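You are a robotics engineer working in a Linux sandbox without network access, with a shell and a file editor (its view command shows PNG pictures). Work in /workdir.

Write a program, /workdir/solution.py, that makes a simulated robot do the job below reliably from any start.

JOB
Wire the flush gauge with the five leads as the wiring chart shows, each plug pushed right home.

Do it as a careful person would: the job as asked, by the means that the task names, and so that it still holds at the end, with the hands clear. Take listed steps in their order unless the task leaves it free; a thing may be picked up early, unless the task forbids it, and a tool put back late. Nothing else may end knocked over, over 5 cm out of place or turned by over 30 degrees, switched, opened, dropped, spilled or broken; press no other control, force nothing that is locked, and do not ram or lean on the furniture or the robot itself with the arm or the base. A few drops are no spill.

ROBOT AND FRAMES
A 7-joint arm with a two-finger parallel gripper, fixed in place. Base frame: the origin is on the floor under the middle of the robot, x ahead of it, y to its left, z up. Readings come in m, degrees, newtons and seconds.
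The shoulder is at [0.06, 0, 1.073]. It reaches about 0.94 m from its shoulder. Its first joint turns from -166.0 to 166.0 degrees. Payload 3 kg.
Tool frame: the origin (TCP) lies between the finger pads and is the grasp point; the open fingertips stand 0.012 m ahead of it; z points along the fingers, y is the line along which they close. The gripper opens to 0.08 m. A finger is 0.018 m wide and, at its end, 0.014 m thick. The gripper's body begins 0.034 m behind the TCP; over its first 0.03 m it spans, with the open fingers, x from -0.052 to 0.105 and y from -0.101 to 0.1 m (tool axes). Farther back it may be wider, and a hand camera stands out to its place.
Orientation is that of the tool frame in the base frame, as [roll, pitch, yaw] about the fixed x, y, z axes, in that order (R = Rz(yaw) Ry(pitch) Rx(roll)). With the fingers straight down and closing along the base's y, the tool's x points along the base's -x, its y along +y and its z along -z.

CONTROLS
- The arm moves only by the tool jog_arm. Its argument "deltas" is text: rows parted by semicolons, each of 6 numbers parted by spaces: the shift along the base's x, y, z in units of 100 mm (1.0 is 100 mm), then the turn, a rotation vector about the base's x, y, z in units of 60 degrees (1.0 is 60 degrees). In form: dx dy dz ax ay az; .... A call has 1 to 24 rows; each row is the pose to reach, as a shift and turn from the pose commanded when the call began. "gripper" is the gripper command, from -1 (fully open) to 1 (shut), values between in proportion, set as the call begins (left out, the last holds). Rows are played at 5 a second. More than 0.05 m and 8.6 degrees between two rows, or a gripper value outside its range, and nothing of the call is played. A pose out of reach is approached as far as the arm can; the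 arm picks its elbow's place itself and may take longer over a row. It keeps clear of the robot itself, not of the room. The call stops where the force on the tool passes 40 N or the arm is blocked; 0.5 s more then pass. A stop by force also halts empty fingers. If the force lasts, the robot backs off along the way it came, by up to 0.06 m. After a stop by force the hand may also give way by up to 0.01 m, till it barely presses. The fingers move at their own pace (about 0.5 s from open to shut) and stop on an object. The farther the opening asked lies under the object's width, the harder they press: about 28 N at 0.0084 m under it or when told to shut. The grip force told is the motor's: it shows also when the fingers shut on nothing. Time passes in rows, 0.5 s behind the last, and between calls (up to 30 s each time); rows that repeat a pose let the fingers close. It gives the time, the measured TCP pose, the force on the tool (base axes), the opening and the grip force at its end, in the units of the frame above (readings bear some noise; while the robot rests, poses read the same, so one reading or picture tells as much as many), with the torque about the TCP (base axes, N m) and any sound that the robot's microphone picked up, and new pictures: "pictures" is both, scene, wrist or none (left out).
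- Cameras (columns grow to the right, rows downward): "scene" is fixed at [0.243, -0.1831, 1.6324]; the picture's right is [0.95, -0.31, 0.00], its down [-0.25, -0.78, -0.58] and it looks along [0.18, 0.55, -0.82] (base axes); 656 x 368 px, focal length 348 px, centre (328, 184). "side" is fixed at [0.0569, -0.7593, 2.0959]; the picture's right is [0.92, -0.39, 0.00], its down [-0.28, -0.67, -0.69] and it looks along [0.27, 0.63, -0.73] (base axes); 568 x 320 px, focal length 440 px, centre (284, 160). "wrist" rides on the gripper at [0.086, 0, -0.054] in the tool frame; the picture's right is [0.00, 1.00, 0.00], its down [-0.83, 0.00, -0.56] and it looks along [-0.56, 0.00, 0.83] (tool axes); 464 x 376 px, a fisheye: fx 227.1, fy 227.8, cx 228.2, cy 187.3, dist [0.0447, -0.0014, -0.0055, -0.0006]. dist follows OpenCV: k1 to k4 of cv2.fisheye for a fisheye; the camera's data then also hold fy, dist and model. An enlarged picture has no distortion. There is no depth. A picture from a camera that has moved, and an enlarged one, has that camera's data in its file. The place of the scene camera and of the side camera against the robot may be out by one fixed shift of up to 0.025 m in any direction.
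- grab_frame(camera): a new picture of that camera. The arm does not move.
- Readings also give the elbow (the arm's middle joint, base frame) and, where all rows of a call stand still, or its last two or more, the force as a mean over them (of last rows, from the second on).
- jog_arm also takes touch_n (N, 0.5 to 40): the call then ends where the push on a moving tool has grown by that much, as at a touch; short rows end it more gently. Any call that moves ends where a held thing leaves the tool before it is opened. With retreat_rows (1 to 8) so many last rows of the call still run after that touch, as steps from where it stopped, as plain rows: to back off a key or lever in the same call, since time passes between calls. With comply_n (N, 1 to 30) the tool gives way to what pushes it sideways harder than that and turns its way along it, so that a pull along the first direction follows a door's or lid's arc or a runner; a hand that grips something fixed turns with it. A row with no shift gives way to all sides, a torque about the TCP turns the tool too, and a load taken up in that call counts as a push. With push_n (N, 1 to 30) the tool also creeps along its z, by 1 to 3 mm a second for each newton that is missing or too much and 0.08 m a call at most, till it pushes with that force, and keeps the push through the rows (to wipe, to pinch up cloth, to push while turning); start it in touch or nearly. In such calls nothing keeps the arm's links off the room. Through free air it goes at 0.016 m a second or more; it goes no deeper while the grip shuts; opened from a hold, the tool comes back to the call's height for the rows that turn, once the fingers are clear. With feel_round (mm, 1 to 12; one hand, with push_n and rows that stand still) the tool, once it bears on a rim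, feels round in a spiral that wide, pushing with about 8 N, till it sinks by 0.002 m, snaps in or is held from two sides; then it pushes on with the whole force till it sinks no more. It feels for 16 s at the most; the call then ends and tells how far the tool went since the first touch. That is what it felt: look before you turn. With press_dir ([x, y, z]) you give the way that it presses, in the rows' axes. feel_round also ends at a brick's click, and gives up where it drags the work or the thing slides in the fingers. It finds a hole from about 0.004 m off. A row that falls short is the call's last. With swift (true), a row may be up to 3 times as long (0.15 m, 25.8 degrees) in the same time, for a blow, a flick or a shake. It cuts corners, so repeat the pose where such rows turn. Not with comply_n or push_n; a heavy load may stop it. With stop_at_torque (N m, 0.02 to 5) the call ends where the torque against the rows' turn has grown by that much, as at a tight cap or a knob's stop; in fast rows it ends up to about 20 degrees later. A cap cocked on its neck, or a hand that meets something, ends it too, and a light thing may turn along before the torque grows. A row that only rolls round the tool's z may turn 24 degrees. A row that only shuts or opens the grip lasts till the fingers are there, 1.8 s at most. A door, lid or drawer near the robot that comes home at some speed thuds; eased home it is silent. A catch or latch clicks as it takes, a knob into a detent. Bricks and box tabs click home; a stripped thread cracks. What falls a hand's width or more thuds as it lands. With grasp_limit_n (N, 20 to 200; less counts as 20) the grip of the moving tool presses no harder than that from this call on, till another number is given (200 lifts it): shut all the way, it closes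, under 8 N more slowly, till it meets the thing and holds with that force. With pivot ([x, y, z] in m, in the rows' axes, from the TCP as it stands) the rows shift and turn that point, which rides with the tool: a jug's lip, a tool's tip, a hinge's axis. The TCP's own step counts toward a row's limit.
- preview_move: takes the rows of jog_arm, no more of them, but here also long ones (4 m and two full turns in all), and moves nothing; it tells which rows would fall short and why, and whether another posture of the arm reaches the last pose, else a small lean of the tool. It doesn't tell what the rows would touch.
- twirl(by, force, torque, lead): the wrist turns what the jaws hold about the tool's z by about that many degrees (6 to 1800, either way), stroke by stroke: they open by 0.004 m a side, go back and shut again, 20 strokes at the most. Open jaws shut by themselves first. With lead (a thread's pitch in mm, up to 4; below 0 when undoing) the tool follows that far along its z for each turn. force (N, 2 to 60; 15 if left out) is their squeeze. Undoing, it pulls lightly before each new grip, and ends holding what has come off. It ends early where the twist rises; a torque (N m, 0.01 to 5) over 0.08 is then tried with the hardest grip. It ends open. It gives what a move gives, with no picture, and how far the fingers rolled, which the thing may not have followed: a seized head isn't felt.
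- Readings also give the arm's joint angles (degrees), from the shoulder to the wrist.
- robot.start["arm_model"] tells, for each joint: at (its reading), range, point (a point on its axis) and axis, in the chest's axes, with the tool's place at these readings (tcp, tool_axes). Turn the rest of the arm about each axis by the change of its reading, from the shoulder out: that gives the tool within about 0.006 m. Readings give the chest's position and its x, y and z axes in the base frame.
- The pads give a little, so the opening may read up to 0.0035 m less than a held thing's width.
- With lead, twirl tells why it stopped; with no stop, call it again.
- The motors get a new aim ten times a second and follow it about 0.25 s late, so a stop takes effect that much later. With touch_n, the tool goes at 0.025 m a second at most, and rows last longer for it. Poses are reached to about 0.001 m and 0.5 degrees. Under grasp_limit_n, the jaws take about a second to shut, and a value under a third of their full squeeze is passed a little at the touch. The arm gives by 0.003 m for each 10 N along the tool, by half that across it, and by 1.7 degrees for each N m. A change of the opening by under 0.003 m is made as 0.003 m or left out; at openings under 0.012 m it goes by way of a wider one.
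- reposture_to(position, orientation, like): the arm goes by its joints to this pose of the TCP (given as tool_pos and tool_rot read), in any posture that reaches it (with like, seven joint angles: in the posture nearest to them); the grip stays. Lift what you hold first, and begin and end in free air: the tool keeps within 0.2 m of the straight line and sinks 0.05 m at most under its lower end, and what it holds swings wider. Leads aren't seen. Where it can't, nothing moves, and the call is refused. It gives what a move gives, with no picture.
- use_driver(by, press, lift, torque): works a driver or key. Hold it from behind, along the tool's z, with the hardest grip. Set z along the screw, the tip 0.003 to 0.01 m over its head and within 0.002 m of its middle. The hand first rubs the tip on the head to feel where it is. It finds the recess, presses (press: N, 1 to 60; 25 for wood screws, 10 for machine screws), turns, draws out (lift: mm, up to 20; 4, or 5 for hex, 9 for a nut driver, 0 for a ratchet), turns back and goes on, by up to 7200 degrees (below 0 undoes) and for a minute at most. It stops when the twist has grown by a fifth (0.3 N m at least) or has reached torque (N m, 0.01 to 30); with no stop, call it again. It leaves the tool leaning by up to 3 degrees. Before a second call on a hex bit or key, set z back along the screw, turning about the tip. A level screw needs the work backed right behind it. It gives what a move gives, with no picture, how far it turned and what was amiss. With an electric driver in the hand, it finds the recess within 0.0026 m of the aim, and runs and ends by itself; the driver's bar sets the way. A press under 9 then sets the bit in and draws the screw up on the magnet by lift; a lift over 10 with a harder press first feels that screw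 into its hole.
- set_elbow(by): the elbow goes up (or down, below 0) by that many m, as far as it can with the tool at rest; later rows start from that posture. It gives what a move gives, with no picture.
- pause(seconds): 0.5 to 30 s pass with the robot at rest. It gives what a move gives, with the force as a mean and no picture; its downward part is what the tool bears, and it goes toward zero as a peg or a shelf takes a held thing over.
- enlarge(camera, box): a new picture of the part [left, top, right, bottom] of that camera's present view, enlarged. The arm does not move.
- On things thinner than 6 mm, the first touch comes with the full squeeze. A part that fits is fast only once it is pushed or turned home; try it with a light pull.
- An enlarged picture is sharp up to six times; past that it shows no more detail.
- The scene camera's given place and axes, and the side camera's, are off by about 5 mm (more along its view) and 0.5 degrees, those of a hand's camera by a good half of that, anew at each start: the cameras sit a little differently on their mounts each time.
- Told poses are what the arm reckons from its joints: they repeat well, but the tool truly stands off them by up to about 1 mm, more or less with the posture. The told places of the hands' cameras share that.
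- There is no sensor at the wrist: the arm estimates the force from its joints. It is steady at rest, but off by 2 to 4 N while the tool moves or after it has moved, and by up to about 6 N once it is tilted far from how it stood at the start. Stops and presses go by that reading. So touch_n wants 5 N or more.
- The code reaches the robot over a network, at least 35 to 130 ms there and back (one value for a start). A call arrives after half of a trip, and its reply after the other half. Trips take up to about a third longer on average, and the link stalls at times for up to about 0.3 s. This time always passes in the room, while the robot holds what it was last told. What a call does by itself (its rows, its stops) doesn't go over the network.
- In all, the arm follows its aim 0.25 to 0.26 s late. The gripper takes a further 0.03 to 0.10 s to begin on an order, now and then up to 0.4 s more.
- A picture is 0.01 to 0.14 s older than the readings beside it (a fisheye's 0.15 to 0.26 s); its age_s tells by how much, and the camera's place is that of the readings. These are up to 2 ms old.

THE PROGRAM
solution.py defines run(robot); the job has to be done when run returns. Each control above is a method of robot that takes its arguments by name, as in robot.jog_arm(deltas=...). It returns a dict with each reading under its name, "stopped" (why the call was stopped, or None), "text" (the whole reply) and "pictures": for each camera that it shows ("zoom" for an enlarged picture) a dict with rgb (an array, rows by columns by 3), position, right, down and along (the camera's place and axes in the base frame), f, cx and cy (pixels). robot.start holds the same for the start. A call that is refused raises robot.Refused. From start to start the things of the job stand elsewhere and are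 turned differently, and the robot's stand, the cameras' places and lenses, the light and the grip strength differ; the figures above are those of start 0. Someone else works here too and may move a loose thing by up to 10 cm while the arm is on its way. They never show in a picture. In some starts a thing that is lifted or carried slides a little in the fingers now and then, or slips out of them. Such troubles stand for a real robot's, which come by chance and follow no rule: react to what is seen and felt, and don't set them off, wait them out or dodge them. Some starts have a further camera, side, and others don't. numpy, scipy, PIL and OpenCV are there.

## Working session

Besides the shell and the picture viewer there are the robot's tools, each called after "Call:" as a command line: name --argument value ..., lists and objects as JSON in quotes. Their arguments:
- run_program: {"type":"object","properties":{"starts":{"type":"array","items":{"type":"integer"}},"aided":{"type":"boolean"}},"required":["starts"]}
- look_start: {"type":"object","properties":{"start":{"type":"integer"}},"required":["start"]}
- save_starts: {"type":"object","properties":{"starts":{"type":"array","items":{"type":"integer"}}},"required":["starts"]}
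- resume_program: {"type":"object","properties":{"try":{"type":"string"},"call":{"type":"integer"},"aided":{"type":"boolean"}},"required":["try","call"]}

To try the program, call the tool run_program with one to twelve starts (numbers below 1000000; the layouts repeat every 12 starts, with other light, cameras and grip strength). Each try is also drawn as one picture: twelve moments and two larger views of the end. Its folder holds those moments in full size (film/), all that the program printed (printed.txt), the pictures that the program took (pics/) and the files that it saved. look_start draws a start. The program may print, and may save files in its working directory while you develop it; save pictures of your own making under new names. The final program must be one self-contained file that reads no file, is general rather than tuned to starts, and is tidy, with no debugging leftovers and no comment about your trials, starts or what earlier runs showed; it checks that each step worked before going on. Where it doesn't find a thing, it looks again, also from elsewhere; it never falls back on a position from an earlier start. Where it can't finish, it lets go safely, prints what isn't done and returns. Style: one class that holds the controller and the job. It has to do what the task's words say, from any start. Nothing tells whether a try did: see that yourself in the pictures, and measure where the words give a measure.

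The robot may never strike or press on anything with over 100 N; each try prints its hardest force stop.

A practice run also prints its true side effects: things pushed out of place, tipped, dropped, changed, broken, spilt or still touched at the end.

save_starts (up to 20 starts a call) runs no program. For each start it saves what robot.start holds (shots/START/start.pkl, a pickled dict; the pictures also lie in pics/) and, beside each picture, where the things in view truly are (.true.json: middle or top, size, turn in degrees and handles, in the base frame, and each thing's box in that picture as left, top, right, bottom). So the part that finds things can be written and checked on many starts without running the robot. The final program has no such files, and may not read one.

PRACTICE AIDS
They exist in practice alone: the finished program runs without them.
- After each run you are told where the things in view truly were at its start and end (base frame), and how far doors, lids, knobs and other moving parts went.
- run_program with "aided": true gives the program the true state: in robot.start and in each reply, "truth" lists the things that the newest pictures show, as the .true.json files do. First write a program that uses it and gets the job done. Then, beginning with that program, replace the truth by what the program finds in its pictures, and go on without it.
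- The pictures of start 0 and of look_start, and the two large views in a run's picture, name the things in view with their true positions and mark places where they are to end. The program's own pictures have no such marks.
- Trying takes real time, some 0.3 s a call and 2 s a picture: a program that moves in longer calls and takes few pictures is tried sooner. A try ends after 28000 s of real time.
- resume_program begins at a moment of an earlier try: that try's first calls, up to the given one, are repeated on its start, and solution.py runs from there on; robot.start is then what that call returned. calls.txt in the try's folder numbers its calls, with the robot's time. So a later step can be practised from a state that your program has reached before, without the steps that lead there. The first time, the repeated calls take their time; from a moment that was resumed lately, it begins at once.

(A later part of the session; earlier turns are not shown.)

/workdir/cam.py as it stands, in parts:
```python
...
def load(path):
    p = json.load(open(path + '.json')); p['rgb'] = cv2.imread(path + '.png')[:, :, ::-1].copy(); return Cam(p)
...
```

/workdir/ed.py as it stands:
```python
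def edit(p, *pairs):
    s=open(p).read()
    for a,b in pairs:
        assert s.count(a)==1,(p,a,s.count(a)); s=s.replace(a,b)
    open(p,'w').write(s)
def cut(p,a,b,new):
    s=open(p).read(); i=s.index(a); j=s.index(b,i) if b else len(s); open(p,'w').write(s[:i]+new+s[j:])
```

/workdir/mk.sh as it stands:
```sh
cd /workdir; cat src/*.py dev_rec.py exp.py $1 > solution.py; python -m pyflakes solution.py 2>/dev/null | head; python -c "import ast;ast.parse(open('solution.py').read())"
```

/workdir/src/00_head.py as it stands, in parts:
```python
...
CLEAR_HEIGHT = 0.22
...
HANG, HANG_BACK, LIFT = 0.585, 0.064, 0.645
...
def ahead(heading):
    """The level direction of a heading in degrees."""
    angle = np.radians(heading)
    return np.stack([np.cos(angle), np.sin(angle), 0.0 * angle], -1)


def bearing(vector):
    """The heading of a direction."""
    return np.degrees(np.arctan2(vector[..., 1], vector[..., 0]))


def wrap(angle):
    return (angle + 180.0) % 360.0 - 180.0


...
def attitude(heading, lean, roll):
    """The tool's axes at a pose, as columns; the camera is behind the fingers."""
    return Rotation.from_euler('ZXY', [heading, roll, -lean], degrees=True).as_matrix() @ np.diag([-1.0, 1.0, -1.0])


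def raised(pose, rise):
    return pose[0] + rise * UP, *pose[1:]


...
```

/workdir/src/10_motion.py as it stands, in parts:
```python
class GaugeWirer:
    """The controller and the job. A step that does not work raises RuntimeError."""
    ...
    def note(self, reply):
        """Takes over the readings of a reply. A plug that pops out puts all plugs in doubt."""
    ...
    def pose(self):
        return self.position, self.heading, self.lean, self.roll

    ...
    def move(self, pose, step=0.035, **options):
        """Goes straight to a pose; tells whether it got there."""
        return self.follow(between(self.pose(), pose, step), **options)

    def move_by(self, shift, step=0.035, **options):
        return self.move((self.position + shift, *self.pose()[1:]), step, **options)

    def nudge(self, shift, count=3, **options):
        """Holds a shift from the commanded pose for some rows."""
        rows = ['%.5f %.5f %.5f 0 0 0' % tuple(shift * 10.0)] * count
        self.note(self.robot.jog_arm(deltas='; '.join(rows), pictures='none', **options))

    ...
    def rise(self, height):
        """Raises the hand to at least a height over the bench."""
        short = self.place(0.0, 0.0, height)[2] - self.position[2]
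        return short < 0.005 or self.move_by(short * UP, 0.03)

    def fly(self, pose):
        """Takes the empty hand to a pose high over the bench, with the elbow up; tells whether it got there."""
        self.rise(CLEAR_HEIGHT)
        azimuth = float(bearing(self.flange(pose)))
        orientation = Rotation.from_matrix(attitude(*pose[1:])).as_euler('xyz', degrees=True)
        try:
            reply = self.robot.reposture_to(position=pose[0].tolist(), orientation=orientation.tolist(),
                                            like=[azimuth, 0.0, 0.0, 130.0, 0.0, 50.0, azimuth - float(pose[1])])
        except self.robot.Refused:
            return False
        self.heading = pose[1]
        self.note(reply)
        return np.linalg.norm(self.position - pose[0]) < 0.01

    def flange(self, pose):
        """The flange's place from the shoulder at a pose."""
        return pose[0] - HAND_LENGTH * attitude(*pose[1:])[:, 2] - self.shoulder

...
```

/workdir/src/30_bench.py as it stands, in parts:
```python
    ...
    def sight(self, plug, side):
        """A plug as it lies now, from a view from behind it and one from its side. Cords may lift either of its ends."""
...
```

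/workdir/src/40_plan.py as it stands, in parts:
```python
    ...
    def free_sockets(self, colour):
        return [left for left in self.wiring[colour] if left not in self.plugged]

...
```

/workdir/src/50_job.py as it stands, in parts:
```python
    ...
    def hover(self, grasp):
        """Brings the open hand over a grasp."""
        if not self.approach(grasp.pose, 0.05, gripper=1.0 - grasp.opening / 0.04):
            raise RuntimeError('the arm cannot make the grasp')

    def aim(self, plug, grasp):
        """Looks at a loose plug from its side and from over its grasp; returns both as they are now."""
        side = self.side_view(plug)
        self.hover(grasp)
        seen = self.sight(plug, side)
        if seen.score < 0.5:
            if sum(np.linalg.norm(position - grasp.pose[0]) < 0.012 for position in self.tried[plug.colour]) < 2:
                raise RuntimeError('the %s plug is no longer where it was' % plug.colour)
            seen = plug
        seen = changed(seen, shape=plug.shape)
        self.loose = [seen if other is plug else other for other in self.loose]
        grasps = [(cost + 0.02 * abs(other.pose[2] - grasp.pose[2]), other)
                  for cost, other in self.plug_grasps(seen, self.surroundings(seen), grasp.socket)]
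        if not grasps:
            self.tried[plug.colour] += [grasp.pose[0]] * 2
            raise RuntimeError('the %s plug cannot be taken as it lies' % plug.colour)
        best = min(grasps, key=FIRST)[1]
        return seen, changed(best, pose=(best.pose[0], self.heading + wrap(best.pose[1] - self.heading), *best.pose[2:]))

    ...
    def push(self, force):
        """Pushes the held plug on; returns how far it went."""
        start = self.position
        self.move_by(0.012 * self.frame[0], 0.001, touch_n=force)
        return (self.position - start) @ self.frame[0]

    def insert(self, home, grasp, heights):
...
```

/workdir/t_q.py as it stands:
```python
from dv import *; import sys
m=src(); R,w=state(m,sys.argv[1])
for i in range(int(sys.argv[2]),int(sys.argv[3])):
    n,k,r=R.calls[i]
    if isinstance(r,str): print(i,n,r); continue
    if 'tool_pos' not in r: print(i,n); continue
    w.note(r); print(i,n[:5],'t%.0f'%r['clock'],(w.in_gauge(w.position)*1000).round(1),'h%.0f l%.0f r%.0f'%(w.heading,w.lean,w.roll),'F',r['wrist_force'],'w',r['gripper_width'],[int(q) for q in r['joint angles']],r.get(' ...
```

```bash
cd /workdir; mkdir -p old/v6; cp src/*.py old/v6/; cat ed.py; python - <<'E'
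from ed import *
cut('src/10_motion.py','    def fly(self, pose):','    def flange(self, pose):','''    def reposture(self, pose, like=None):
        """Goes to a pose by the joints, with the elbow up unless a posture is given; tells whether it got there."""
        azimuth = bearing(self.flange(pose))
        like = np.array(like or (azimuth, 0.0, 0.0, 130.0, 0.0, 50.0, azimuth - pose[1]))
        orientation = Rotation.from_matrix(attitude(*pose[1:])).as_euler('xyz', degrees=True)
        try:
            reply = self.robot.reposture_to(position=pose[0].tolist(), orientation=orientation.tolist(), like=like.tolist())
        except self.robot.Refused:
            return False
        self.heading = pose[1]
        self.note(reply)
        return np.linalg.norm(self.position - pose[0]) < 0.01

    def fly(self, pose):
        """Takes the hand to a pose high over the bench, if need be by way of an easy one; tells whether it got there."""
        self.rise(CLEAR_HEIGHT)
        azimuth = bearing(pose[0] - self.shoulder)
        easy = np.r_[self.shoulder[:2], pose[0][2]] + 0.45 * ahead(azimuth), azimuth, 0.0, 0.0
        return self.reposture(pose) or self.reposture(easy) and self.move(pose)

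    def right_shoulder(self):
        """Leaves a posture with the shoulder turned away from the hand, close to its limits, for the same one facing it."""
        pose, (first, second, third, *others) = self.pose(), self.reply['joint angles']
        if second < 0.0 and abs(third) > 60.0:
            self.rise(CLEAR_HEIGHT)
            self.reposture(self.pose(), (wrap(first + 180.0), -second, wrap(third + 180.0), *others))
            self.move(pose)

''')
edit('src/50_job.py',('''        self.hover(grasp)
        seen = self.sight(plug, side)
''','''        self.hover(grasp)
        if len(self.free_sockets(plug.colour)) == 1:
            self.right_shoulder()
        seen = self.sight(plug, side)
'''))
E
cat mkres.py; sed -n 60,100p src/10_motion.py; grep -n "scan" runs/034_start33/log.txt | cut -c1-60 | head -30
```

```text
def edit(p, *pairs):
    s=open(p).read()
    for a,b in pairs:
        assert s.count(a)==1,(p,a,s.count(a)); s=s.replace(a,b)
    open(p,'w').write(s)
def cut(p,a,b,new):
    s=open(p).read(); i=s.index(a); j=s.index(b,i) if b else len(s); open(p,'w').write(s[:i]+new+s[j:])
"""python mkres.py RUN CALL SECONDS [extra.py]: builds solution.py for resume_program"""
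from dv import *; import sys,os
run,call,secs=sys.argv[1],int(sys.argv[2]),float(sys.argv[3]); R=Replay(run)
v=[float(x) for x in [l for l in open(f'runs/{run}/log.txt') if l.startswith('STATE')][0].split()[1:]]
i=call-1
while 'clock' not in R.calls[i][2]: i-=1
res=dict(state=v,plugged=plugged_at(run,call),start={'arm_model':{'point':[list(map(float,p)) for p in R.start['arm_model']['point']]},'chest position':list(map(float,R.start['chest position']))})
os.system('sh mk.sh '+' '.join(sys.argv[4:]))
open('solution.py','a').write('\n_RESUME = %r\n_CAP = %f\n'%(res,R.calls[i][2]['clock']+secs)); print(res['plugged'])
print([l for l in open(f'runs/{run}/calls.txt')][call-2:call+1])
        rows = ['%.5f %.5f %.5f 0 0 0' % tuple(shift * 10.0)] * count
        self.note(self.robot.jog_arm(deltas='; '.join(rows), pictures='none', **options))

    def grip(self, opening):
        """Sets the fingers' opening; 0 shuts them with the full squeeze."""
        self.nudge(0.0 * UP, gripper=1.0 - opening / 0.04)

    def settle(self, seconds=1.2):
        self.note(self.robot.pause(seconds=seconds))

    def rise(self, height):
        """Raises the hand to at least a height over the bench."""
        short = self.place(0.0, 0.0, height)[2] - self.position[2]
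        return short < 0.005 or self.move_by(short * UP, 0.03)

    def reposture(self, pose, like=None):
        """Goes to a pose by the joints, with the elbow up unless a posture is given; tells whether it got there."""
        azimuth = bearing(self.flange(pose))
        like = np.array(like or (azimuth, 0.0, 0.0, 130.0, 0.0, 50.0, azimuth - pose[1]))
        orientation = Rotation.from_matrix(attitude(*pose[1:])).as_euler('xyz', degrees=True)
        try:
            reply = self.robot.reposture_to(position=pose[0].tolist(), orientation=orientation.tolist(), like=like.tolist())
        except self.robot.Refused:
            return False
        self.heading = pose[1]
        self.note(reply)
        return np.linalg.norm(self.position - pose[0]) < 0.01

    def fly(self, pose):
        """Takes the hand to a pose high over the bench, if need be by way of an easy one; tells whether it got there."""
        self.rise(CLEAR_HEIGHT)
        azimuth = bearing(pose[0] - self.shoulder)
        easy = np.r_[self.shoulder[:2], pose[0][2]] + 0.45 * ahead(azimuth), azimuth, 0.0, 0.0
        return self.reposture(pose) or self.reposture(easy) and self.move(pose)

    def right_shoulder(self):
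        """Leaves a posture with the shoulder turned away from the hand, close to its limits, for the same one facing it."""
        pose, (first, second, third, *others) = self.pose(), self.reply['joint angles']
        if second < 0.0 and abs(third) > 60.0:
            self.rise(CLEAR_HEIGHT)
            self.reposture(self.pose(), (wrap(first + 180.0), -second, wrap(third + 180.0), *others))
5:#29-41 t60 cpu4.6 scan bla(-66,149,90) bla(-59,-443,-90) b
12:#56-69 t119 cpu4.1 scan bla(-104,-317,-40) bla(-64,149,10
25:#101-114 t256 cpu3.7 scan bla(-209,-522,-100) blu(-155,-3
41:#141-154 t328 cpu2.4 scan bla(-123,-451,-10) blu(-159,238
48:#168-181 t371 cpu2.8 scan bla(-143,-501,-25) blu(-155,-35
55:#195-208 t415 cpu3.2 scan bla(-171,-546,-50) blu(-155,-35
62:#222-235 t465 cpu3.5 scan bla(-121,-494,-50) blu(-155,-35
73:#257-270 t532 cpu2.7 scan blu(-159,240,90) blu(-155,-354,
84:#301-314 t655 cpu3.1 scan blu(-164,240,95) blu(-155,-354,
94:#337-350 t725 cpu2.5 scan blu(-155,-354,-90) blu(-165,240
105:#380-393 t845 cpu2.4 scan blu(-164,240,95) blu(-155,-354
116:#416-429 t952 cpu2.3 scan blu(-155,-355,-90) blu(-164,24
124:#438-450 t985 cpu2.7 scan blu(-164,239,95) blu(-155,-357
134:#472-485 t1053 cpu2.2 scan blu(-155,-355,-90) blu(-164,2
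146:#516-529 t1176 cpu2.3 scan blu(-190,-442,-85) red(-282,-
156:#552-565 t1243 cpu2.2 scan red(-282,-338,-95) red(-265,2
168:#594-607 t1354 cpu1.7 scan red(-244,35,-80) plugged 9
176:#616-628 t1387 cpu1.7 scan red(-244,37,-80) plugged 9
184:#637-649 t1420 cpu2.1 scan red(-244,36,-80) plugged 9
192:#658-670 t1454 cpu1.7 scan red(-244,35,-80) plugged 9
199:#685-698 t1502 cpu1.7 scan red(-166,148,-50) plugged 9
209:#720-743 t1565 cpu4.4 scan  plugged 10
```

```bash
cd /workdir; python mkres.py 034_start33 101 85
```

```text
{-0.1: ('black', [0.53577, 0.13902, 0.79344], -0.05463056445779564, 15.14174914272287, 0.0, 0.0186, 0.0276)}
['100 233.8 s jog_arm\n', '101 235.7 s jog_arm\n', '102 237.3 s jog_arm\n']
```

Call:
resume_program --try "034_start33" --call 101 --aided true

```text
start 33: the program ran to its end; ended at 324 s after 50 calls; force stops 0; side effects: none; picture: runs/035_start33/film.png
truly, at the start (base frame, m): red lead middle [0.282, 0.198, 0.743]; red plug middle [0.29, 0.494, 0.747], turned -2.0 degrees; red plug middle [0.273, -0.098, 0.747], turned 178.0 degrees; yellow lead middle [0.36, 0.349, 0.743]; yellow plug middle [0.39, 0.643, 0.747], turned -6.0 degrees; yellow plug middle [0.333, 0.054, 0.747], turned 174.0 degrees; green lead middle [0.458, 0.275, 0.743]; green plug middle [0.407, 0.566, 0.747], turned 11.0 degrees; green plug middle [0.523, -0.012, 0.747], turned -166.0 degrees; blue lead middle [0.397, 0.182, 0.743]; blue plug middle [0.394, 0.478, 0.747], turned 0.0 degrees; blue plug middle [0.4, -0.114, 0.747], turned -180.0 degrees; black lead middle [0.494, 0.093, 0.742]; black plug middle [0.488, 0.387, 0.746], turned 1.0 degrees; black plug middle [0.497, -0.201, 0.746], turned -179.0 degrees
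truly, at the end (base frame, m): red lead middle [0.282, 0.198, 0.743]; red plug middle [0.29, 0.494, 0.747], turned -2.0 degrees; red plug middle [0.273, -0.098, 0.747], turned 178.0 degrees; yellow lead middle [0.36, 0.349, 0.743]; yellow plug middle [0.391, 0.643, 0.748], turned -6.0 degrees; yellow plug middle [0.331, 0.054, 0.748], turned 175.0 degrees; green lead middle [0.432, 0.256, 0.743]; green plug middle [0.41, 0.548, 0.748], turned 0.0 degrees; green plug middle [0.525, -0.02, 0.748], turned -149.0 degrees; blue lead middle [0.397, 0.182, 0.743]; blue plug middle [0.395, 0.478, 0.748], turned 0.0 degrees; blue plug middle [0.4, -0.114, 0.748], turned -179.0 degrees; black lead middle [0.358, -0.02, 0.748]; black plug middle [0.421, -0.214, 0.746], turned -101.0 degrees; black plug middle [0.536, 0.14, 0.784], turned -90.0 degrees
Trying again: what was held did not get to its place
Stopped: CAP
Not done: the red lead has 0 of its 2 plugs in.
Not done: the yellow lead has 0 of its 2 plugs in.
Not done: the green lead has 0 of its 2 plugs in.
Not done: the blue lead has 0 of its 2 plugs in.
Not done: the black lead has 1 of its 2 plugs in.
```

```bash
cd /workdir; python lg.py 035_start33 | cut -c1-200; python t_q.py 035_start33 12 50
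```

```text
#14 t256 connect black <G(-208,-510,17) h-100 l28 o28 ->-0>
! #32 (-73,-411,106) h-11 l28 F[1, 0, -2.2] w0.0181 OUT OF REACH
#32 carry TROUBLE what was held did not get to its place | at (-73,-411,106) w0.0181
! #33 (-82,-415,106) h-11 l28 F[1, -0, -1.0] w0.0181 OUT OF REACH
#33 carry TROUBLE what was held did not get to its place | at (-82,-415,106) w0.0181
! REFUSED reposture_to it found no way there; nothing moved
! REFUSED reposture_to it found no way there; nothing moved
! #37 (-144,-450,136) h-11 l28 F[2, 1, -1.5] w0.0181 OUT OF REACH
#37 carry TROUBLE what was held did not get to its place | at (-144,-450,136) w0.0181
! REFUSED reposture_to it found no way there; nothing moved
! REFUSED reposture_to it found no way there; nothing moved
#1 work TROUBLE CAP | at (-144,-451,67) w0.0381
12 pause t256 [-128.3  380.5  290.1] h0 l-12 r0 F [1.4, -1.1, -0.9] w 0.0271 [31, 45, 41, 65, -17, 82, 67]   
13 enlarge
14 repos t262 [-254.2 -514.   219.5] h-10 l0 r-0 F [1.7, 0.2, -0.5] w 0.0271 [-22, -24, -28, 159, -17, 43, -25]   
15 preview_move
16 jog_a t264 [-254.7 -514.3   98.2] h-10 l0 r0 F [1.7, 0.5, -0.1] w 0.0271 [-13, 0, -35, 162, 2, 17, -41]   
17 pause t266 [-254.8 -514.2   98.2] h-10 l0 r0 F [1.8, 0.4, -0.1] w 0.0271 [-13, 0, -35, 162, 2, 17, -41]   
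18 enlarge
19 jog_a t267 [-254.9 -514.   220. ] h-10 l0 r0 F [1.2, -1.1, 0.0] w 0.0271 [-20, -24, -30, 159, -17, 43, -26]   
20 repos t271 [-208.  -510.2  220. ] h-100 l28 r-0 F [0.6, -0.7, -0.2] w 0.0271 [-62, -21, 24, 162, -34, 28, 91]   
21 preview_move
22 jog_a t274 [-207.7 -509.9   66.7] h-100 l28 r0 F [2.0, -0.5, -0.9] w 0.0271 [-149, -30, 111, 157, -51, -2, 119]   
23 jog_a t276 [-207.5 -509.9  219.6] h-100 l28 r0 F [1.4, 0.5, -0.4] w 0.0271 [-76, -25, 41, 163, -20, 24, 81]   
24 repos t278 [-207.5 -509.5  219.6] h-100 l28 r0 F [1.1, -0.3, 0.7] w 0.0271 [-18, -20, -20, 159, -56, 38, 106]   
25 jog_a t282 [-207.5 -510.7   66.6] h-100 l29 r0 F [1.9, -1.2, 0.6] w 0.0271 [-145, -32, 117, 161, -6, -5, 84]   
26 pause t284 [-207.5 -510.6   66.6] h-100 l29 r0 F [1.8, -1.1, 0.7] w 0.0271 [-145, -32, 117, 161, -6, -5, 84]   
27 enlarge
28 jog_a t287 [-208.6 -509.    66.6] h-97 l28 r0 F [2.2, -1.1, 0.0] w 0.0271 [-146, -31, 117, 162, -7, -7, 82]   
29 jog_a t290 [-207.6 -509.4   24.6] h-97 l28 r0 F [1.7, -0.5, -0.5] w 0.0271 [-157, -39, 129, 159, -7, -13, 85]   
30 jog_a t292 [-208.3 -509.4   17.1] h-97 l28 r0 F [2.8, -1.4, 1.3] w 0.0271 [-158, -40, 131, 159, -7, -14, 86]   
31 jog_a t293 [-208.3 -509.4   17.2] h-97 l28 r0 F [3.0, -1.3, 1.2] w 0.0181 [-158, -40, 130, 159, -7, -14, 86]   
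32 jog_a t297 [ -73.2 -411.   106.4] h-11 l28 r-0 F [1.0, 0.8, -2.2] w 0.0181 [-163, -26, 127, 151, -61, -33, 46]   ['n: row 19 (row 19: joint 1, 6 at its end (1 is at the shoulder); short by 0.006 m and 3.0 degrees)']
33 jog_a t299 [ -82.2 -415.4  106. ] h-11 l28 r-0 F [1.4, -0.1, -1.0] w 0.0181 [-164, -25, 126, 151, -62, -33, 46]   ['n: row 3 (row 3: joint 1, 6 at its end (1 is at the shoulder); short by 0.012 m and 1.0 degrees)']
34 jog_a t300 [ -82.2 -416.2  220.5] h-11 l28 r-1 F [0.2, 0.8, -1.6] w 0.0181 [-133, -11, 93, 137, -123, -26, 105]   
35 reposture_to it found no way there; nothing moved
36 reposture_to it found no way there; nothing moved
37 jog_a t302 [-144.  -450.9  136.2] h-11 l28 r-1 F [2.2, 1.2, -1.5] w 0.0181 [-163, -18, 113, 156, -74, -32, 44]   ['n: row 7 (row 7: joint 1, 6 at its end (1 is at the shoulder); short by 0.014 m and 0.0 degrees)']
38 jog_a t304 [-143.8 -451.3  219.2] h-11 l27 r-1 F [2.0, 0.5, -0.8] w 0.0181 [-124, -12, 72, 145, -114, -31, 86]   
39 reposture_to it found no way there; nothing moved
40 reposture_to it found no way there; nothing moved
41 jog_a t310 [-143.8 -450.7  100.3] h-11 l27 r-0 F [0.6, -0.4, 0.3] w 0.0181 [-106, 26, 56, 146, -130, 3, 83]   
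42 jog_a t314 [-143.5 -451.8   24.7] h-11 l27 r-0 F [0.9, 0.5, 1.7] w 0.0181 [-103, 44, 50, 143, -140, 15, 82]   
43 jog_a t316 [-143.8 -451.5   16.9] h-11 l27 r-0 F [1.0, 0.0, 0.5] w 0.0181 [-103, 46, 49, 142, -141, 16, 82]  stopped in row 5: the force on the tool chang 
44 jog_a t317 [-143.8 -451.5   17. ] h-11 l27 r-0 F [1.2, 0.3, -0.4] w 0.0181 [-103, 46, 49, 142, -141, 16, 82]   
45 jog_a t318 [-143.8 -451.3   18. ] h-11 l27 r-0 F [1.8, 0.8, -1.1] w 0.0181 [-103, 46, 49, 142, -140, 16, 82]   
46 jog_a t319 [-143.8 -451.3   18. ] h-11 l27 r-0 F [1.8, 0.9, -0.7] w 0.0381 [-103, 46, 49, 142, -140, 16, 82]   
47 jog_a t321 [-144.3 -451.2   67.6] h-11 l27 r-0 F [2.0, -0.4, -0.7] w 0.0381 [-106, 35, 54, 145, -133, 10, 82]   
48 jog_a t322 [-144.2 -451.3   67.6] h-11 l27 r-0 F [2.0, -0.3, -0.7] w 0.0471 [-106, 35, 54, 145, -133, 10, 82]   
49 jog_a t324 [-143.7 -451.3  117.5] h-11 l27 r-0 F [1.7, 0.7, -1.2] w 0.0471 [-108, 22, 57, 147, -125, 0, 81]   
```

```bash
cd /workdir; python - <<'E'
from ed import *
edit('src/10_motion.py',("self.reposture(self.pose(), (wrap(first","self.reposture(raised(pose, 0.03), (wrap(first"))
E
python mkres.py 034_start33 101 85
```

```text
{-0.1: ('black', [0.53577, 0.13902, 0.79344], -0.05463056445779564, 15.14174914272287, 0.0, 0.0186, 0.0276)}
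['100 233.8 s jog_arm\n', '101 235.7 s jog_arm\n', '102 237.3 s jog_arm\n']
```

Call:
resume_program --try "034_start33" --call 101 --aided true

```text
start 33: the program ran to its end; ended at 440 s after 86 calls; force stops 0; side effects: none; picture: runs/036_start33/film.png
truly, at the start (base frame, m): red lead middle [0.282, 0.198, 0.743]; red plug middle [0.29, 0.494, 0.747], turned -2.0 degrees; red plug middle [0.273, -0.098, 0.747], turned 178.0 degrees; yellow lead middle [0.36, 0.349, 0.743]; yellow plug middle [0.39, 0.643, 0.747], turned -6.0 degrees; yellow plug middle [0.333, 0.054, 0.747], turned 174.0 degrees; green lead middle [0.458, 0.275, 0.743]; green plug middle [0.407, 0.566, 0.747], turned 11.0 degrees; green plug middle [0.523, -0.012, 0.747], turned -166.0 degrees; blue lead middle [0.397, 0.182, 0.743]; blue plug middle [0.394, 0.478, 0.747], turned 0.0 degrees; blue plug middle [0.4, -0.114, 0.747], turned -180.0 degrees; black lead middle [0.494, 0.093, 0.742]; black plug middle [0.488, 0.387, 0.746], turned 1.0 degrees; black plug middle [0.497, -0.201, 0.746], turned -179.0 degrees
truly, at the end (base frame, m): red lead middle [0.282, 0.198, 0.743]; red plug middle [0.29, 0.494, 0.747], turned -2.0 degrees; red plug middle [0.273, -0.098, 0.747], turned 178.0 degrees; yellow lead middle [0.36, 0.349, 0.743]; yellow plug middle [0.391, 0.643, 0.748], turned -6.0 degrees; yellow plug middle [0.332, 0.054, 0.748], turned 175.0 degrees; green lead middle [0.379, 0.069, 0.751]; green plug middle [0.537, 0.19, 0.785], turned -89.0 degrees; green plug middle [0.347, -0.201, 0.748], turned 170.0 degrees; blue lead middle [0.396, 0.183, 0.743]; blue plug middle [0.389, 0.478, 0.747], turned 3.0 degrees; blue plug middle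 [0.4, -0.113, 0.748], turned -179.0 degrees; black lead middle [0.401, -0.005, 0.755]; black plug middle [0.536, -0.16, 0.785], turned -90.0 degrees; black plug middle [0.536, 0.14, 0.784], turned -90.0 degrees; wiring chart middle [0.857, 0.317, 0.946], turned -87.0 degrees
Stopped: CAP
Not done: the red lead has 0 of its 2 plugs in.
Not done: the yellow lead has 0 of its 2 plugs in.
Not done: the green lead has 1 of its 2 plugs in.
Not done: the blue lead has 0 of its 2 plugs in.
```

```bash
cd /workdir; python lg.py 036_start33 | cut -c1-200; python t_q.py 036_start33 19 44
```

```text
#14 t255 connect black <G(-208,-510,17) h-100 l28 o28 ->-0>
#36 t306 push 0.007599
#53 t332 connect green <G(-144,306,15) h90 l7 o23 ->-0.05>
#68 t419 draw_out landing (-210,-490,7)
#80 t432 push 0.0072
#1 work TROUBLE CAP | at (-16,-50,102) w0.0227
19 jog_a t267 [-255.3 -514.4  219.8] h-10 l-0 r0 F [2.0, 0.0, -1.6] w 0.0271 [-20, -24, -30, 159, -17, 43, -25]   
20 repos t270 [-207.9 -510.4  219.9] h-100 l28 r-0 F [0.3, -0.6, -0.5] w 0.0271 [-61, -21, 23, 162, -35, 28, 92]   
21 preview_move
22 jog_a t273 [-207.9 -509.7   66.8] h-100 l28 r0 F [2.1, -0.2, -0.3] w 0.0271 [-149, -30, 111, 158, -50, -3, 119]   
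23 jog_a t275 [-207.7 -509.8  220.4] h-100 l28 r0 F [0.3, 0.4, -1.3] w 0.0271 [-77, -26, 42, 163, -18, 24, 80]   
24 repos t279 [-207.7 -509.8   97.2] h-100 l28 r0 F [2.2, 2.0, -0.2] w 0.0271 [42, 25, -78, 162, -33, 1, 101]   
25 jog_a t280 [-207.8 -509.7   66.4] h-100 l28 r0 F [1.6, -1.0, 0.6] w 0.0271 [32, 31, -66, 160, -31, -4, 103]   
26 pause t282 [-207.9 -509.7   66.3] h-100 l28 r0 F [1.6, -1.0, 0.6] w 0.0271 [32, 31, -66, 160, -31, -4, 103]   
27 enlarge
28 jog_a t285 [-208.2 -509.6   66.4] h-97 l28 r-0 F [1.6, -0.5, 0.6] w 0.0271 [32, 32, -67, 160, -32, -6, 101]   
29 jog_a t287 [-208.3 -509.3   25.1] h-98 l28 r0 F [2.9, -0.9, 1.0] w 0.0271 [24, 41, -57, 158, -29, -13, 104]   
30 jog_a t289 [-207.7 -509.3   16.8] h-97 l28 r-0 F [3.2, 0.0, -0.5] w 0.0271 [22, 41, -53, 158, -21, -14, 97]   
31 jog_a t291 [-207.8 -509.3   16.8] h-97 l28 r-0 F [3.2, 0.0, -0.5] w 0.0181 [22, 41, -53, 158, -21, -14, 97]   
32 jog_a t296 [ -57.2 -400.3   69.9] h0 l28 r0 F [1.3, 1.2, -0.7] w 0.0181 [-5, 28, -29, 147, -57, -32, 29]   
33 jog_a t297 [ -57.  -400.2   70.3] h-0 l29 r0 F [1.3, 1.0, -1.7] w 0.0181 [-4, 28, -30, 147, -55, -33, 29]   
34 jog_a t298 [ -56.  -399.9   55. ] h-0 l28 r0 F [2.1, -0.3, -0.8] w 0.0181 [-9, 30, -24, 147, -51, -32, 23]   
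35 jog_a t302 [ -35.9 -400.3   54.4] h-0 l28 r0 F [-2.1, 0.7, -3.5] w 0.0181 [-13, 30, -19, 144, -50, -29, 23]   
36 jog_a t306 [ -28.3 -399.7   54.6] h-0 l28 r0 F [-15.5, 2.0, 2.5] w 0.0181 [-14, 30, -18, 143, -51, -28, 25] snap  
37 jog_a t308 [ -28.4 -399.7   54.6] h-0 l28 r0 F [1.1, 0.2, -0.5] w 0.0271 [-14, 30, -18, 143, -51, -27, 25]   
38 jog_a t309 [ -25.1 -400.    54.8] h-0 l28 r0 F [1.9, 0.7, 0.0] w 0.0271 [-14, 30, -18, 142, -51, -28, 25]   
39 jog_a t311 [ -24.9 -400.1  105.5] h0 l28 r-0 F [1.2, -0.7, -1.2] w 0.0271 [-24, 21, -10, 143, -66, -20, 36]   
40 jog_a t312 [ -24.7 -400.5  219.8] h0 l28 r0 F [1.7, -0.4, -0.3] w 0.0271 [-6, 11, -26, 124, -134, -27, 110]   
41 repos t317 [-109.8 -399.9  289.9] h0 l-12 r-0 F [1.7, -1.1, 0.0] w 0.0271 [-29, -13, 8, 137, -2, 66, -20]   
42 pause t319 [-109.8 -400.2  289.8] h0 l-12 r-0 F [1.4, -1.0, 0.2] w 0.0271 [-29, -13, 8, 137, -2, 66, -20]   
43 enlarge
```

```bash
cd /workdir; python - <<'E'
from ed import *
edit('src/50_job.py',('''        """Pushes the held plug on; returns how far it went."""
        start = self.position
        self.move_by(0.012 * self.frame[0], 0.001, touch_n=force)
        return (self.position - start) @ self.frame[0]
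''','''        """Pushes the held plug on and lets off the pressure; returns how far it went."""
        start, stroke = self.position, 0.012
        unstopped = self.move_by(stroke * self.frame[0], 0.001, touch_n=force)
        gone = (self.position - start) @ self.frame[0]
        if unstopped:
            self.nudge((gone - stroke) * self.frame[0], 1)
        return gone
'''))
E
python mkres.py 034_start33 594 85
```

```text
{-0.1: ('black', [0.53577, 0.13902, 0.79344], -0.05463056445779564, 15.14174914272287, 0.0, 0.0186, 0.0276), -0.4: ('black', [0.5261, -0.16097, 0.79508], -0.05463056445779564, 27.550000000000008, 0.0, 0.0186, 0.0276), -0.05: ('green', [0.53597, 0.18902, 0.79262], -0.05463056445779564, 6.466707706912363, 0.0, 0.0144, 0.0234), -0.21: ('green', [0.53589, 0.02902, 0.792], -0.05463056445779564, 7.883377327954811, 0.0, 0.0144, 0.0234), 0.21: ('yellow', [0.5356, 0.44902, 0.7929], -0.05463056445779564, 14.100020618941128, 0.0, 0.0144, 0.0234), 0.1: ('yellow', [0.53222, 0.33902, 0.79119], -0.05463056445779564, 5.750095003572142, 0.0, 0.0144, 0.0234), 0.0: ('blue', [0.5325, 0.23902, 0.79346], -0.05463056445779564, 13.491666666666667, 0.0, 0.0144, 0.0234), -0.3: ('blue', [0.53587, -0.06098, 0.79244], -0.05463056445779564, 7.266709481095673, 0.0, 0.0144, 0.0234), 0.32: ('red', [0.53594, 0.55902, 0.79403], -0.05463056445779564, 14.008354220230476, 0.0, 0.0144, 0.0234)}
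['593 1340.6 s reposture_to\n', '594 1342.0 s pause\n', '595 1342.1 s enlarge\n']
```

Call:
resume_program --try "034_start33" --call 594 --aided true

```text
start 33: the program ran to its end; ended at 1453 s after 73 calls; force stops 2, the hardest at 40 N; side effects: none; picture: runs/037_start33/film.png
truly, at the start (base frame, m): red lead middle [0.282, 0.198, 0.743]; red plug middle [0.29, 0.494, 0.747], turned -2.0 degrees; red plug middle [0.273, -0.098, 0.747], turned 178.0 degrees; yellow lead middle [0.36, 0.349, 0.743]; yellow plug middle [0.39, 0.643, 0.747], turned -6.0 degrees; yellow plug middle [0.333, 0.054, 0.747], turned 174.0 degrees; green lead middle [0.458, 0.275, 0.743]; green plug middle [0.407, 0.566, 0.747], turned 11.0 degrees; green plug middle [0.523, -0.012, 0.747], turned -166.0 degrees; blue lead middle [0.397, 0.182, 0.743]; blue plug middle [0.394, 0.478, 0.747], turned 0.0 degrees; blue plug middle [0.4, -0.114, 0.747], turned -180.0 degrees; black lead middle [0.494, 0.093, 0.742]; black plug middle [0.488, 0.387, 0.746], turned 1.0 degrees; black plug middle [0.497, -0.201, 0.746], turned -179.0 degrees
truly, at the end (base frame, m): red lead middle [0.396, 0.435, 0.757]; red plug middle [0.536, 0.56, 0.785], turned -90.0 degrees; red plug middle [0.537, 0.29, 0.785], turned -90.0 degrees; yellow lead middle [0.336, 0.47, 0.748]; yellow plug middle [0.537, 0.45, 0.785], turned -90.0 degrees; yellow plug middle [0.375, 0.332, 0.748], turned -125.0 degrees; green lead middle [0.359, 0.051, 0.748]; green plug middle [0.531, 0.192, 0.785], turned -95.0 degrees; green plug middle [0.347, -0.222, 0.748], turned -174.0 degrees; blue lead middle [0.362, 0.093, 0.746]; blue plug middle [0.528, 0.267, 0.748], turned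 -102.0 degrees; blue plug middle [0.363, -0.184, 0.747], turned -169.0 degrees; black lead middle [0.403, 0.002, 0.755]; black plug middle [0.536, -0.16, 0.785], turned -90.0 degrees; black plug middle [0.536, 0.14, 0.785], turned -91.0 degrees; wiring chart middle [0.857, 0.317, 0.946], turned -87.0 degrees
Trying again: the yellow plug has come out
Stopped: CAP
Not done: the yellow lead has 1 of its 2 plugs in.
Not done: the green lead has 0 of its 2 plugs in.
Not done: the blue lead has 0 of its 2 plugs in.
```

```bash
cd /workdir; grep -v PLUGGED runs/037_start33/log.txt | cut -c1-260; python t_q.py 037_start33 13 34
```

```text
STATE 0.5554370127745387 0.23899828277438986 0.7847079961378688 -0.05463056445779564 -0.0029609679262354465 0.0002611272810884143 0.000968139323911873 0.0026046089647441153 -0.001061343803931625 0.0003166554724973386
#1-13 t1356 cpu3.0 scan red(-215,27,-80) plugged 9 MISSED yel(-181,93,8) h-35 t90 ODD gre(-24,-47,45) h-5 t90 MISSED gre(-208,-461,8) h-84 t90 MISSED blu(-27,28,8) h-12 t90 MISSED blu(-192,-423,7) h-79 t90
#13-13 t1356 cpu0.0 choice 
#13 t1356 CHOICE connect red <G(-216,30,16) h-80 l14 o23 ->0.05 r0>
#13-18 t1365 cpu0.0 side_view h190 l14
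#25-27 t1386 cpu1.2 sight <red(-216.1,28.7,7.3) h-76.0 p0.3 s0.76> from <red(-215.0,27.0,7.2) h-80.1 p0.0 s0.92> TRUE red(-217,31,8) h-76 t90
#27-31 t1394 cpu0.0 take None at (-216.9,31.8,15.4) F[1.7, 0.3, 1.0] w0.0135
   ! #34 (-18.8,50.8,53.2) h0 l13 F[-19.1, -2.8, 2.5] w0.0135  snap 
#34-36 t1408 cpu0.0 push 0.007
#33-36 t1408 cpu0.0 insert True at (-18.8,50.8,53.1) F[-4.9, -1.5, -0.7] w0.0135
#47-48 t1424 cpu0.2 gap 0.1 nan
#53-54 t1429 cpu0.2 gap -0.05 6.0
#54-55 t1429 cpu0.3 gap -0.21 nan
#55-56 t1429 cpu0.2 gap 0.0 nan
#60-61 t1435 cpu0.2 gap -0.3 nan
#39-62 t1435 cpu5.4 scan  plugged 10 SUSPECTS {0.1: np.float64(0.0), -0.05: np.float64(0.006009807386966057), -0.21: np.float64(0.0), 0.0: np.float64(0.0), -0.3: np.float64(0.0)} MISSED yel(-181,93,8) h-35 t90 ODD gre(-24,-47,45) h-5 t90 MISSED gre(-208,-461,8
#62-62 t1435 cpu0.0 choice 
#62 t1435 CHOICE replug yellow <G(-23,100,51) h-0 l6 o23 ->0.1 r0>
#65-69 t1447 cpu0.0 take None at (-23.1,99.9,51.5) F[1.9, 0.8, 0.0] w0.0
#62-69 replug TROUBLE the yellow plug has come out | at (-23.1,99.9,51.5) w0.0
#69-71 t1450 cpu0.0 put_away None
#1-71 work TROUBLE CAP | at (-23.1,100.2,101.4) w0.02
13 repos t1361 [-170.4   34.8  220.4] h-170 l14 r-0 F [1.1, -0.3, -0.8] w 0.0227 [40, -5, -2, 140, 7, 57, -156]   
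14 preview_move
15 jog_a t1363 [-171.    34.9   96.6] h-170 l14 r0 F [0.7, -0.5, -0.9] w 0.0227 [39, 11, -1, 142, 11, 39, -160]   
16 pause t1365 [-171.    34.8   96.8] h-170 l14 r0 F [0.6, -0.6, -0.8] w 0.0227 [39, 11, -1, 142, 11, 39, -160]   
17 enlarge
18 jog_a t1367 [-171.    34.4  220.3] h-170 l14 r0 F [0.5, 1.0, 0.6] w 0.0227 [38, -4, 0, 140, 7, 57, -156]   
19 repos t1374 [-215.5   30.1  219.7] h-80 l14 r0 F [1.6, -0.7, 0.4] w 0.0227 [-24, -42, 73, 148, 33, 59, 100]   
20 preview_move
21 jog_a t1375 [-215.6   29.3   66.2] h-80 l14 r-0 F [1.1, 0.0, 0.6] w 0.0227 [-55, -36, 114, 149, 45, 35, 97]   
22 jog_a t1377 [-215.9   30.2  219.9] h-80 l14 r-0 F [0.7, -0.6, -1.1] w 0.0227 [-24, -41, 73, 148, 32, 59, 101]   
23 repos t1383 [-215.5   29.3   96. ] h-80 l14 r-1 F [1.5, 0.6, -2.0] w 0.0227 [133, 41, -76, 149, 48, 43, 94]   
24 jog_a t1384 [-215.7   29.    66.7] h-80 l14 r-0 F [1.4, -0.6, -0.6] w 0.0227 [128, 43, -68, 148, 53, 40, 92]   
25 pause t1386 [-215.7   28.9   66.7] h-80 l14 r-0 F [1.3, -0.8, -0.7] w 0.0227 [128, 43, -68, 148, 53, 40, 92]   
26 enlarge
27 jog_a t1388 [-216.9   31.9   65.8] h-76 l14 r0 F [1.4, 0.7, -0.1] w 0.0227 [128, 42, -67, 148, 53, 38, 90]   
28 jog_a t1390 [-216.9   31.8   23.9] h-76 l14 r-0 F [2.3, 0.5, 1.4] w 0.0227 [120, 45, -57, 145, 59, 34, 86]   
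29 jog_a t1392 [-216.9   31.8   15.3] h-76 l14 r-0 F [1.7, 0.3, 0.7] w 0.0227 [118, 46, -55, 145, 60, 33, 86]   
30 jog_a t1394 [-216.9   31.8   15.4] h-76 l14 r-0 F [1.7, 0.3, 1.0] w 0.0135 [118, 46, -55, 145, 60, 33, 86]   
31 jog_a t1399 [-47.5  50.   67.9] h-0 l14 r-0 F [1.9, -0.1, -0.2] w 0.0135 [79, 32, -38, 134, 43, 13, 5]   
32 jog_a t1400 [-48.4  49.3  53.4] h0 l14 r0 F [2.0, -0.1, 0.0] w 0.0135 [75, 33, -33, 133, 45, 10, 3]   
33 jog_a t1404 [-25.8  50.9  53.1] h-0 l13 r0 F [-5.4, 0.4, 0.7] w 0.0135 [74, 36, -35, 129, 47, 14, 1]   
```

```bash
cd /workdir; grep -h "TROUBLE" runs/02[4-9]*/log.txt runs/03[1-4]*/log.txt | sed 's/^#[0-9-]* //; s/|.*//; s/\(red\|green\|blue\|yellow\|black\)/X/' | sort | uniq -c | sort -rn; grep -h "   ! #" runs/02[4-9]*/log.txt runs/03[1-4]*/log.txt | sed 's/.* w[0-9.]* //; s/[0-9.]\+/N/g' | sort | uniq -c | sort -rn | cut -c1-200; grep "no longer\|do not hold" runs/02[4-9]*/log.txt runs/03[1-4]*/log.txt | cut -c1-170
```

```text
     12 work TROUBLE CAP 
     11 plug_in TROUBLE the X plug did not go home 
      8 work TROUBLE done 
      8 plug_in TROUBLE CAP 
      6 aim TROUBLE the arm cannot make the grasp 
      5 finish TROUBLE the X plug did not go home 
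      5 connect TROUBLE the X plug stands on its edge 
      5 carry TROUBLE what was held did not get to its place 
      5 aim TROUBLE the X plug is no longer where it was 
      5 aim TROUBLE the X plug cannot be taken as it lies 
      2 sweep TROUBLE what was held was stopped on its way 
      1 work TROUBLE too many steps failed 
      1 plug_in TROUBLE the fingers do not hold what they should 
      1 hoist TROUBLE the fingers do not hold what they should 
      1 hoist TROUBLE the X lead is caught 
      1 draw_out TROUBLE the X lead was stopped on its way 
    375 stopped in row N: the force on the tool changed by as much as was asked; the commanded pose now lies on the row's line, as far along as the tool got  
    238  snap 
    118  pop 
     78 stopped in row N: it sank and bears again, or is held from two sides; the commanded pose is now the measured one snap 
     33 stopped in row N: it sank and bears again, or is held from two sides; the commanded pose is now the measured one  
     31 stopped in row N: the force on the tool changed by as much as was asked; the commanded pose now lies on the row's line, as far along as the tool got snap 
     15   OUT OF REACH
      4 stopped in row N: the force on the tool passed its limit at N N (the readings are from after the stop); the commanded pose is now the measured one  
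      2  thud 
      1 stopped in row N: the held thing left the tool; the commanded pose is now the measured one thud 
      1 stopped in row N: it sank and bears again, or is held from two sides; the commanded pose is now the measured one snap OUT OF REACH
      1  thud, thud 
      1  pop, pop 
runs/024_start0/log.txt:#484-486 aim TROUBLE the yellow plug is no longer where it was | at (-134.0,60.5,66.6) w0.0238
runs/024_start10/log.txt:#386-388 aim TROUBLE the black plug is no longer where it was | at (-106.7,-156.3,66.0) w0.0275
runs/024_start10/log.txt:#660-662 aim TROUBLE the black plug is no longer where it was | at (-164.9,-405.6,66.3) w0.0277
runs/024_start10/log.txt:#709-709 plug_in TROUBLE the fingers do not hold what they should | at (-165.2,-408.4,15.4) w0.0216
runs/025_start3/log.txt:#595-597 aim TROUBLE the black plug is no longer where it was | at (-226.5,-349.3,67.0) w0.0273
runs/026_start9/log.txt:#111-122 aim TROUBLE the black plug is no longer where it was | at (-207.9,-461.2,66.4) w0.0274
runs/034_start36/log.txt:#192-194 hoist TROUBLE the fingers do not hold what they should | at (-132.1,-323.4,105.5) w0.0
```

```bash
cd /workdir; grep -v PLUGGED runs/034_start36/log.txt | sed -n '/^#17[0-9]/,/^#27[0-9]/p' | cut -c1-330; grep -n "thud" runs/02[4-9]*/log.txt runs/03[1-4]*/log.txt | cut -c1-200;  python t_q.py 034_start36 186 200
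```

```text
#177-177 t370 cpu4.0 choice 
#177 t370 CHOICE connect black <G(-132,-322,16) h-105 l14 o28 ->-0.1 r0>
#177-182 t385 cpu0.0 side_view h190 l14
#186-188 t398 cpu2.2 sight <black(-132.4,-326.2,6.8) h-103.8 p-0.6 s0.73> from <black(-133.0,-325.0,7.2) h-105.0 p0.0 s0.92> TRUE bla(-133,-325,6) h-104 t90
#188-192 t408 cpu0.0 take None at (-131.6,-323.7,15.6) F[0.0, 0.3, 0.2] w0.0183
   ! #193 (-132.1,-323.4,105.5) h-103 l14 F[-0.2, -0.5, 1.2] w0.0 stopped in row 3: the held thing left the tool; the commanded pose is now the measured one thud 
#192-194 hoist TROUBLE the fingers do not hold what they should | at (-132.1,-323.4,105.5) w0.0
#194-196 t416 cpu0.0 put_away None
#196-209 t435 cpu3.1 scan bla(-135,-343,-100) bla(-26,241,80) blu(-168,87,100) blu(-41,-494,-85) red(-290,254,90) red(-310,-341,-95) yel(-255,-251,-70) yel(-233,334,90) plugged 2
#209-209 t435 cpu4.2 choice 
#209 t435 CHOICE connect black <G(-135,-343,16) h-100 l14 o28 ->-0.1 r0>
#209-214 t450 cpu0.1 side_view h195 l14
#218-220 t464 cpu1.9 sight <black(-135.3,-343.5,6.8) h-103.2 p-0.7 s0.74> from <black(-135.0,-343.0,7.2) h-100.0 p0.0 s0.93> TRUE bla(-135,-342,6) h-103 t90
#220-224 t472 cpu0.0 take None at (-134.4,-340.1,15.9) F[-1.5, 1.4, 2.0] w0.0183
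#224-233 t534 cpu0.8 draw_out landing (-140,-480,7)
   ! #235 (-30.2,-99.5,53.4) h0 l14 F[-1.8, -1.8, 1.5] w0.0183 stopped in row 16: the force on the tool changed by as much as was asked; the commanded pose now lies on the row's line, as far along as the tool got  
   ! #236 (-20.0,-100.3,55.6) h0 l10 F[-1.8, 0.8, -1.2] w0.0183 stopped in row 5: it sank and bears again, or is held from two sides; the commanded pose is now the measured one snap 
#235-237 t556 cpu0.0 insert True at (-20.0,-100.3,55.6) F[-1.8, 0.8, -1.2] w0.0183
#240-253 t578 cpu3.4 scan bla(-133,-456,-75) blu(-150,44,95) blu(-29,-514,-55) red(-289,254,85) red(-309,-339,-95) yel(-232,333,90) yel(-254,-253,-70) plugged 3
#253-253 t578 cpu0.1 choice 
#253 t578 CHOICE connect black <G(-136,-444,17) h-75 l28 o28 ->-0.4 r0>
#253-258 t589 cpu0.1 side_view h170 l14
#262-264 t602 cpu2.0 sight <black(-132.8,-456.8,6.7) h-74.8 p0.5 s0.75> from <black(-133.0,-456.0,7.2) h-75.0 p0.0 s0.92> TRUE bla(-134,-455,6) h-74 t90
#264-268 t611 cpu0.0 take None at (-135.6,-445.5,17.2) F[0.7, -0.1, 0.6] w0.0183
   ! #271 (-28.0,-400.2,55.4) h0 l27 F[-20.2, -0.1, 3.6] w0.0183  snap 
#271-272 t625 cpu0.0 push 0.0071
runs/024_start0/log.txt:149:   ! #489 (-222.0,276.8,290.1) h0 l-12 F[-0.3, 0.4, -0.5] w0.0328  thud 
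runs/025_start9/log.txt:23:   ! #103 (-207.5,-54.4,431.0) h-70 l14 F[-0.8, 0.8, 0.3] w0.0338  thud 
runs/029_start32/log.txt:112:   ! #400 (-268.6,289.2,644.3) h76 l21 F[1.3, -0.5, -0.1] w0.0139  thud, thud 
runs/034_start36/log.txt:46:   ! #193 (-132.1,-323.4,105.5) h-103 l14 F[-0.2, -0.5, 1.2] w0.0 stopped in row 3: the held thing left the tool; the commanded pose is now the measured one thud 
186 pause t398 [-132.3 -321.7   65.8] h-105 l14 r0 F [-0.4, 1.5, 1.9] w 0.0282 [-97, -21, 120, 156, 19, 22, 109]   
187 enlarge
188 jog_a t402 [-131.3 -324.    65.9] h-104 l14 r-0 F [-1.9, 0.7, -0.3] w 0.0282 [-96, -22, 119, 155, 21, 23, 106]   
189 jog_a t404 [-132.2 -323.    24.2] h-104 l14 r0 F [0.8, 0.2, 2.6] w 0.0282 [-108, -29, 135, 153, 35, 18, 98]   
190 jog_a t406 [-131.6 -323.6   15.6] h-103 l14 r0 F [-0.1, 0.4, 0.1] w 0.0282 [-109, -31, 136, 152, 39, 17, 94]   
191 jog_a t408 [-131.6 -323.7   15.6] h-103 l14 r0 F [0.0, 0.3, 0.2] w 0.0183 [-109, -31, 136, 152, 39, 17, 94]   
192 jog_a t410 [-131.8 -323.3   40.8] h-103 l14 r0 F [0.2, 1.8, 0.9] w 0.0183 [-101, -28, 127, 153, 35, 21, 97]   
193 jog_a t413 [-132.1 -323.4  105.5] h-103 l14 r-0 F [-0.2, -0.5, 1.2] w 0.0 [-74, -24, 98, 156, 27, 31, 101] thud stopped in row 3: the held thing left the too 
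194 jog_a t415 [-132.2 -323.5  105.2] h-103 l14 r-0 F [-0.8, -0.6, 1.8] w 0.0201 [-75, -25, 98, 156, 27, 31, 101]   
195 jog_a t416 [-132.  -323.5  155.6] h-103 l14 r-0 F [0.2, -0.7, 1.2] w 0.0201 [-57, -29, 78, 156, 26, 40, 99]   
196 jog_a t418 [-132.2 -323.1  220.2] h-103 l14 r-0 F [-2.8, 1.2, 0.3] w 0.0201 [-46, -37, 64, 153, 26, 53, 96]   
197 repos t421 [-109.8 -260.3  289.6] h-0 l-12 r0 F [1.4, 0.3, 0.5] w 0.0201 [21, -15, -4, 139, 2, 66, 16]   
198 pause t422 [-109.8 -260.3  289.7] h-0 l-12 r0 F [1.4, 0.2, 0.5] w 0.0201 [21, -15, -4, 139, 2, 66, 16]   
199 enlarge
```

```bash
cd /workdir; python - <<'E'
import pickle,cv2,numpy as np
s,c=pickle.load(open('runs/034_start33/rec.pkl','rb'))
for i in range(24,30):
    n,k,r=c[i]
    if n=='enlarge':
        im=cv2.imdecode(np.frombuffer(r['pictures']['zoom']['rgb'],np.uint8),1)[...,::-1]; print(i,im.shape)
cv2.imwrite('v/a.png',im)
E
```

```text
28 (464, 464, 3)
```

View /workdir/v/a.png

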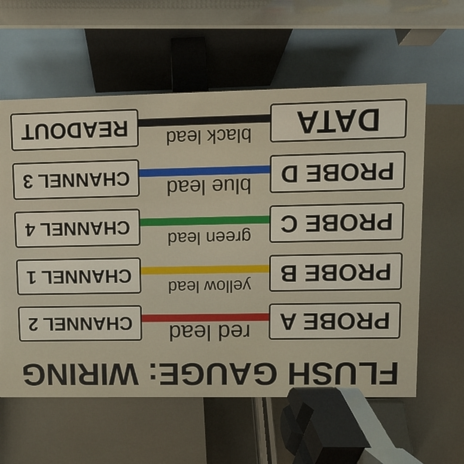

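```bash
cd /workdir; cat > x_edge.py <<'E'
_lay_line = GaugeWirer.lay_line
def _ll(self, plug):
    line = _lay_line(self, plug)
    if plug.colour != 'black' or len(self.landings['black']) != 1 or not getattr(self, '_up', 0): return line
    h = self.facing + 0.0
    return [(p + HANG_BACK * (ahead(h) - ahead(hd)), h, l, r) for p, hd, l, r in line]
GaugeWirer.lay_line = _ll
_hoist = GaugeWirer.hoist
def _h(self, colour, grasp):
    self._up = 1; return _hoist(self, colour, grasp)
GaugeWirer.hoist = _h
_choice = GaugeWirer.choice
def _c(self):
    self._up = 0
    if not self.free_sockets('black'): raise RuntimeError('done')
    return _choice(self)
GaugeWirer.choice = _c
_CAP = 560
E
sh mk.sh x_edge.py
```

```text
(no output)
```

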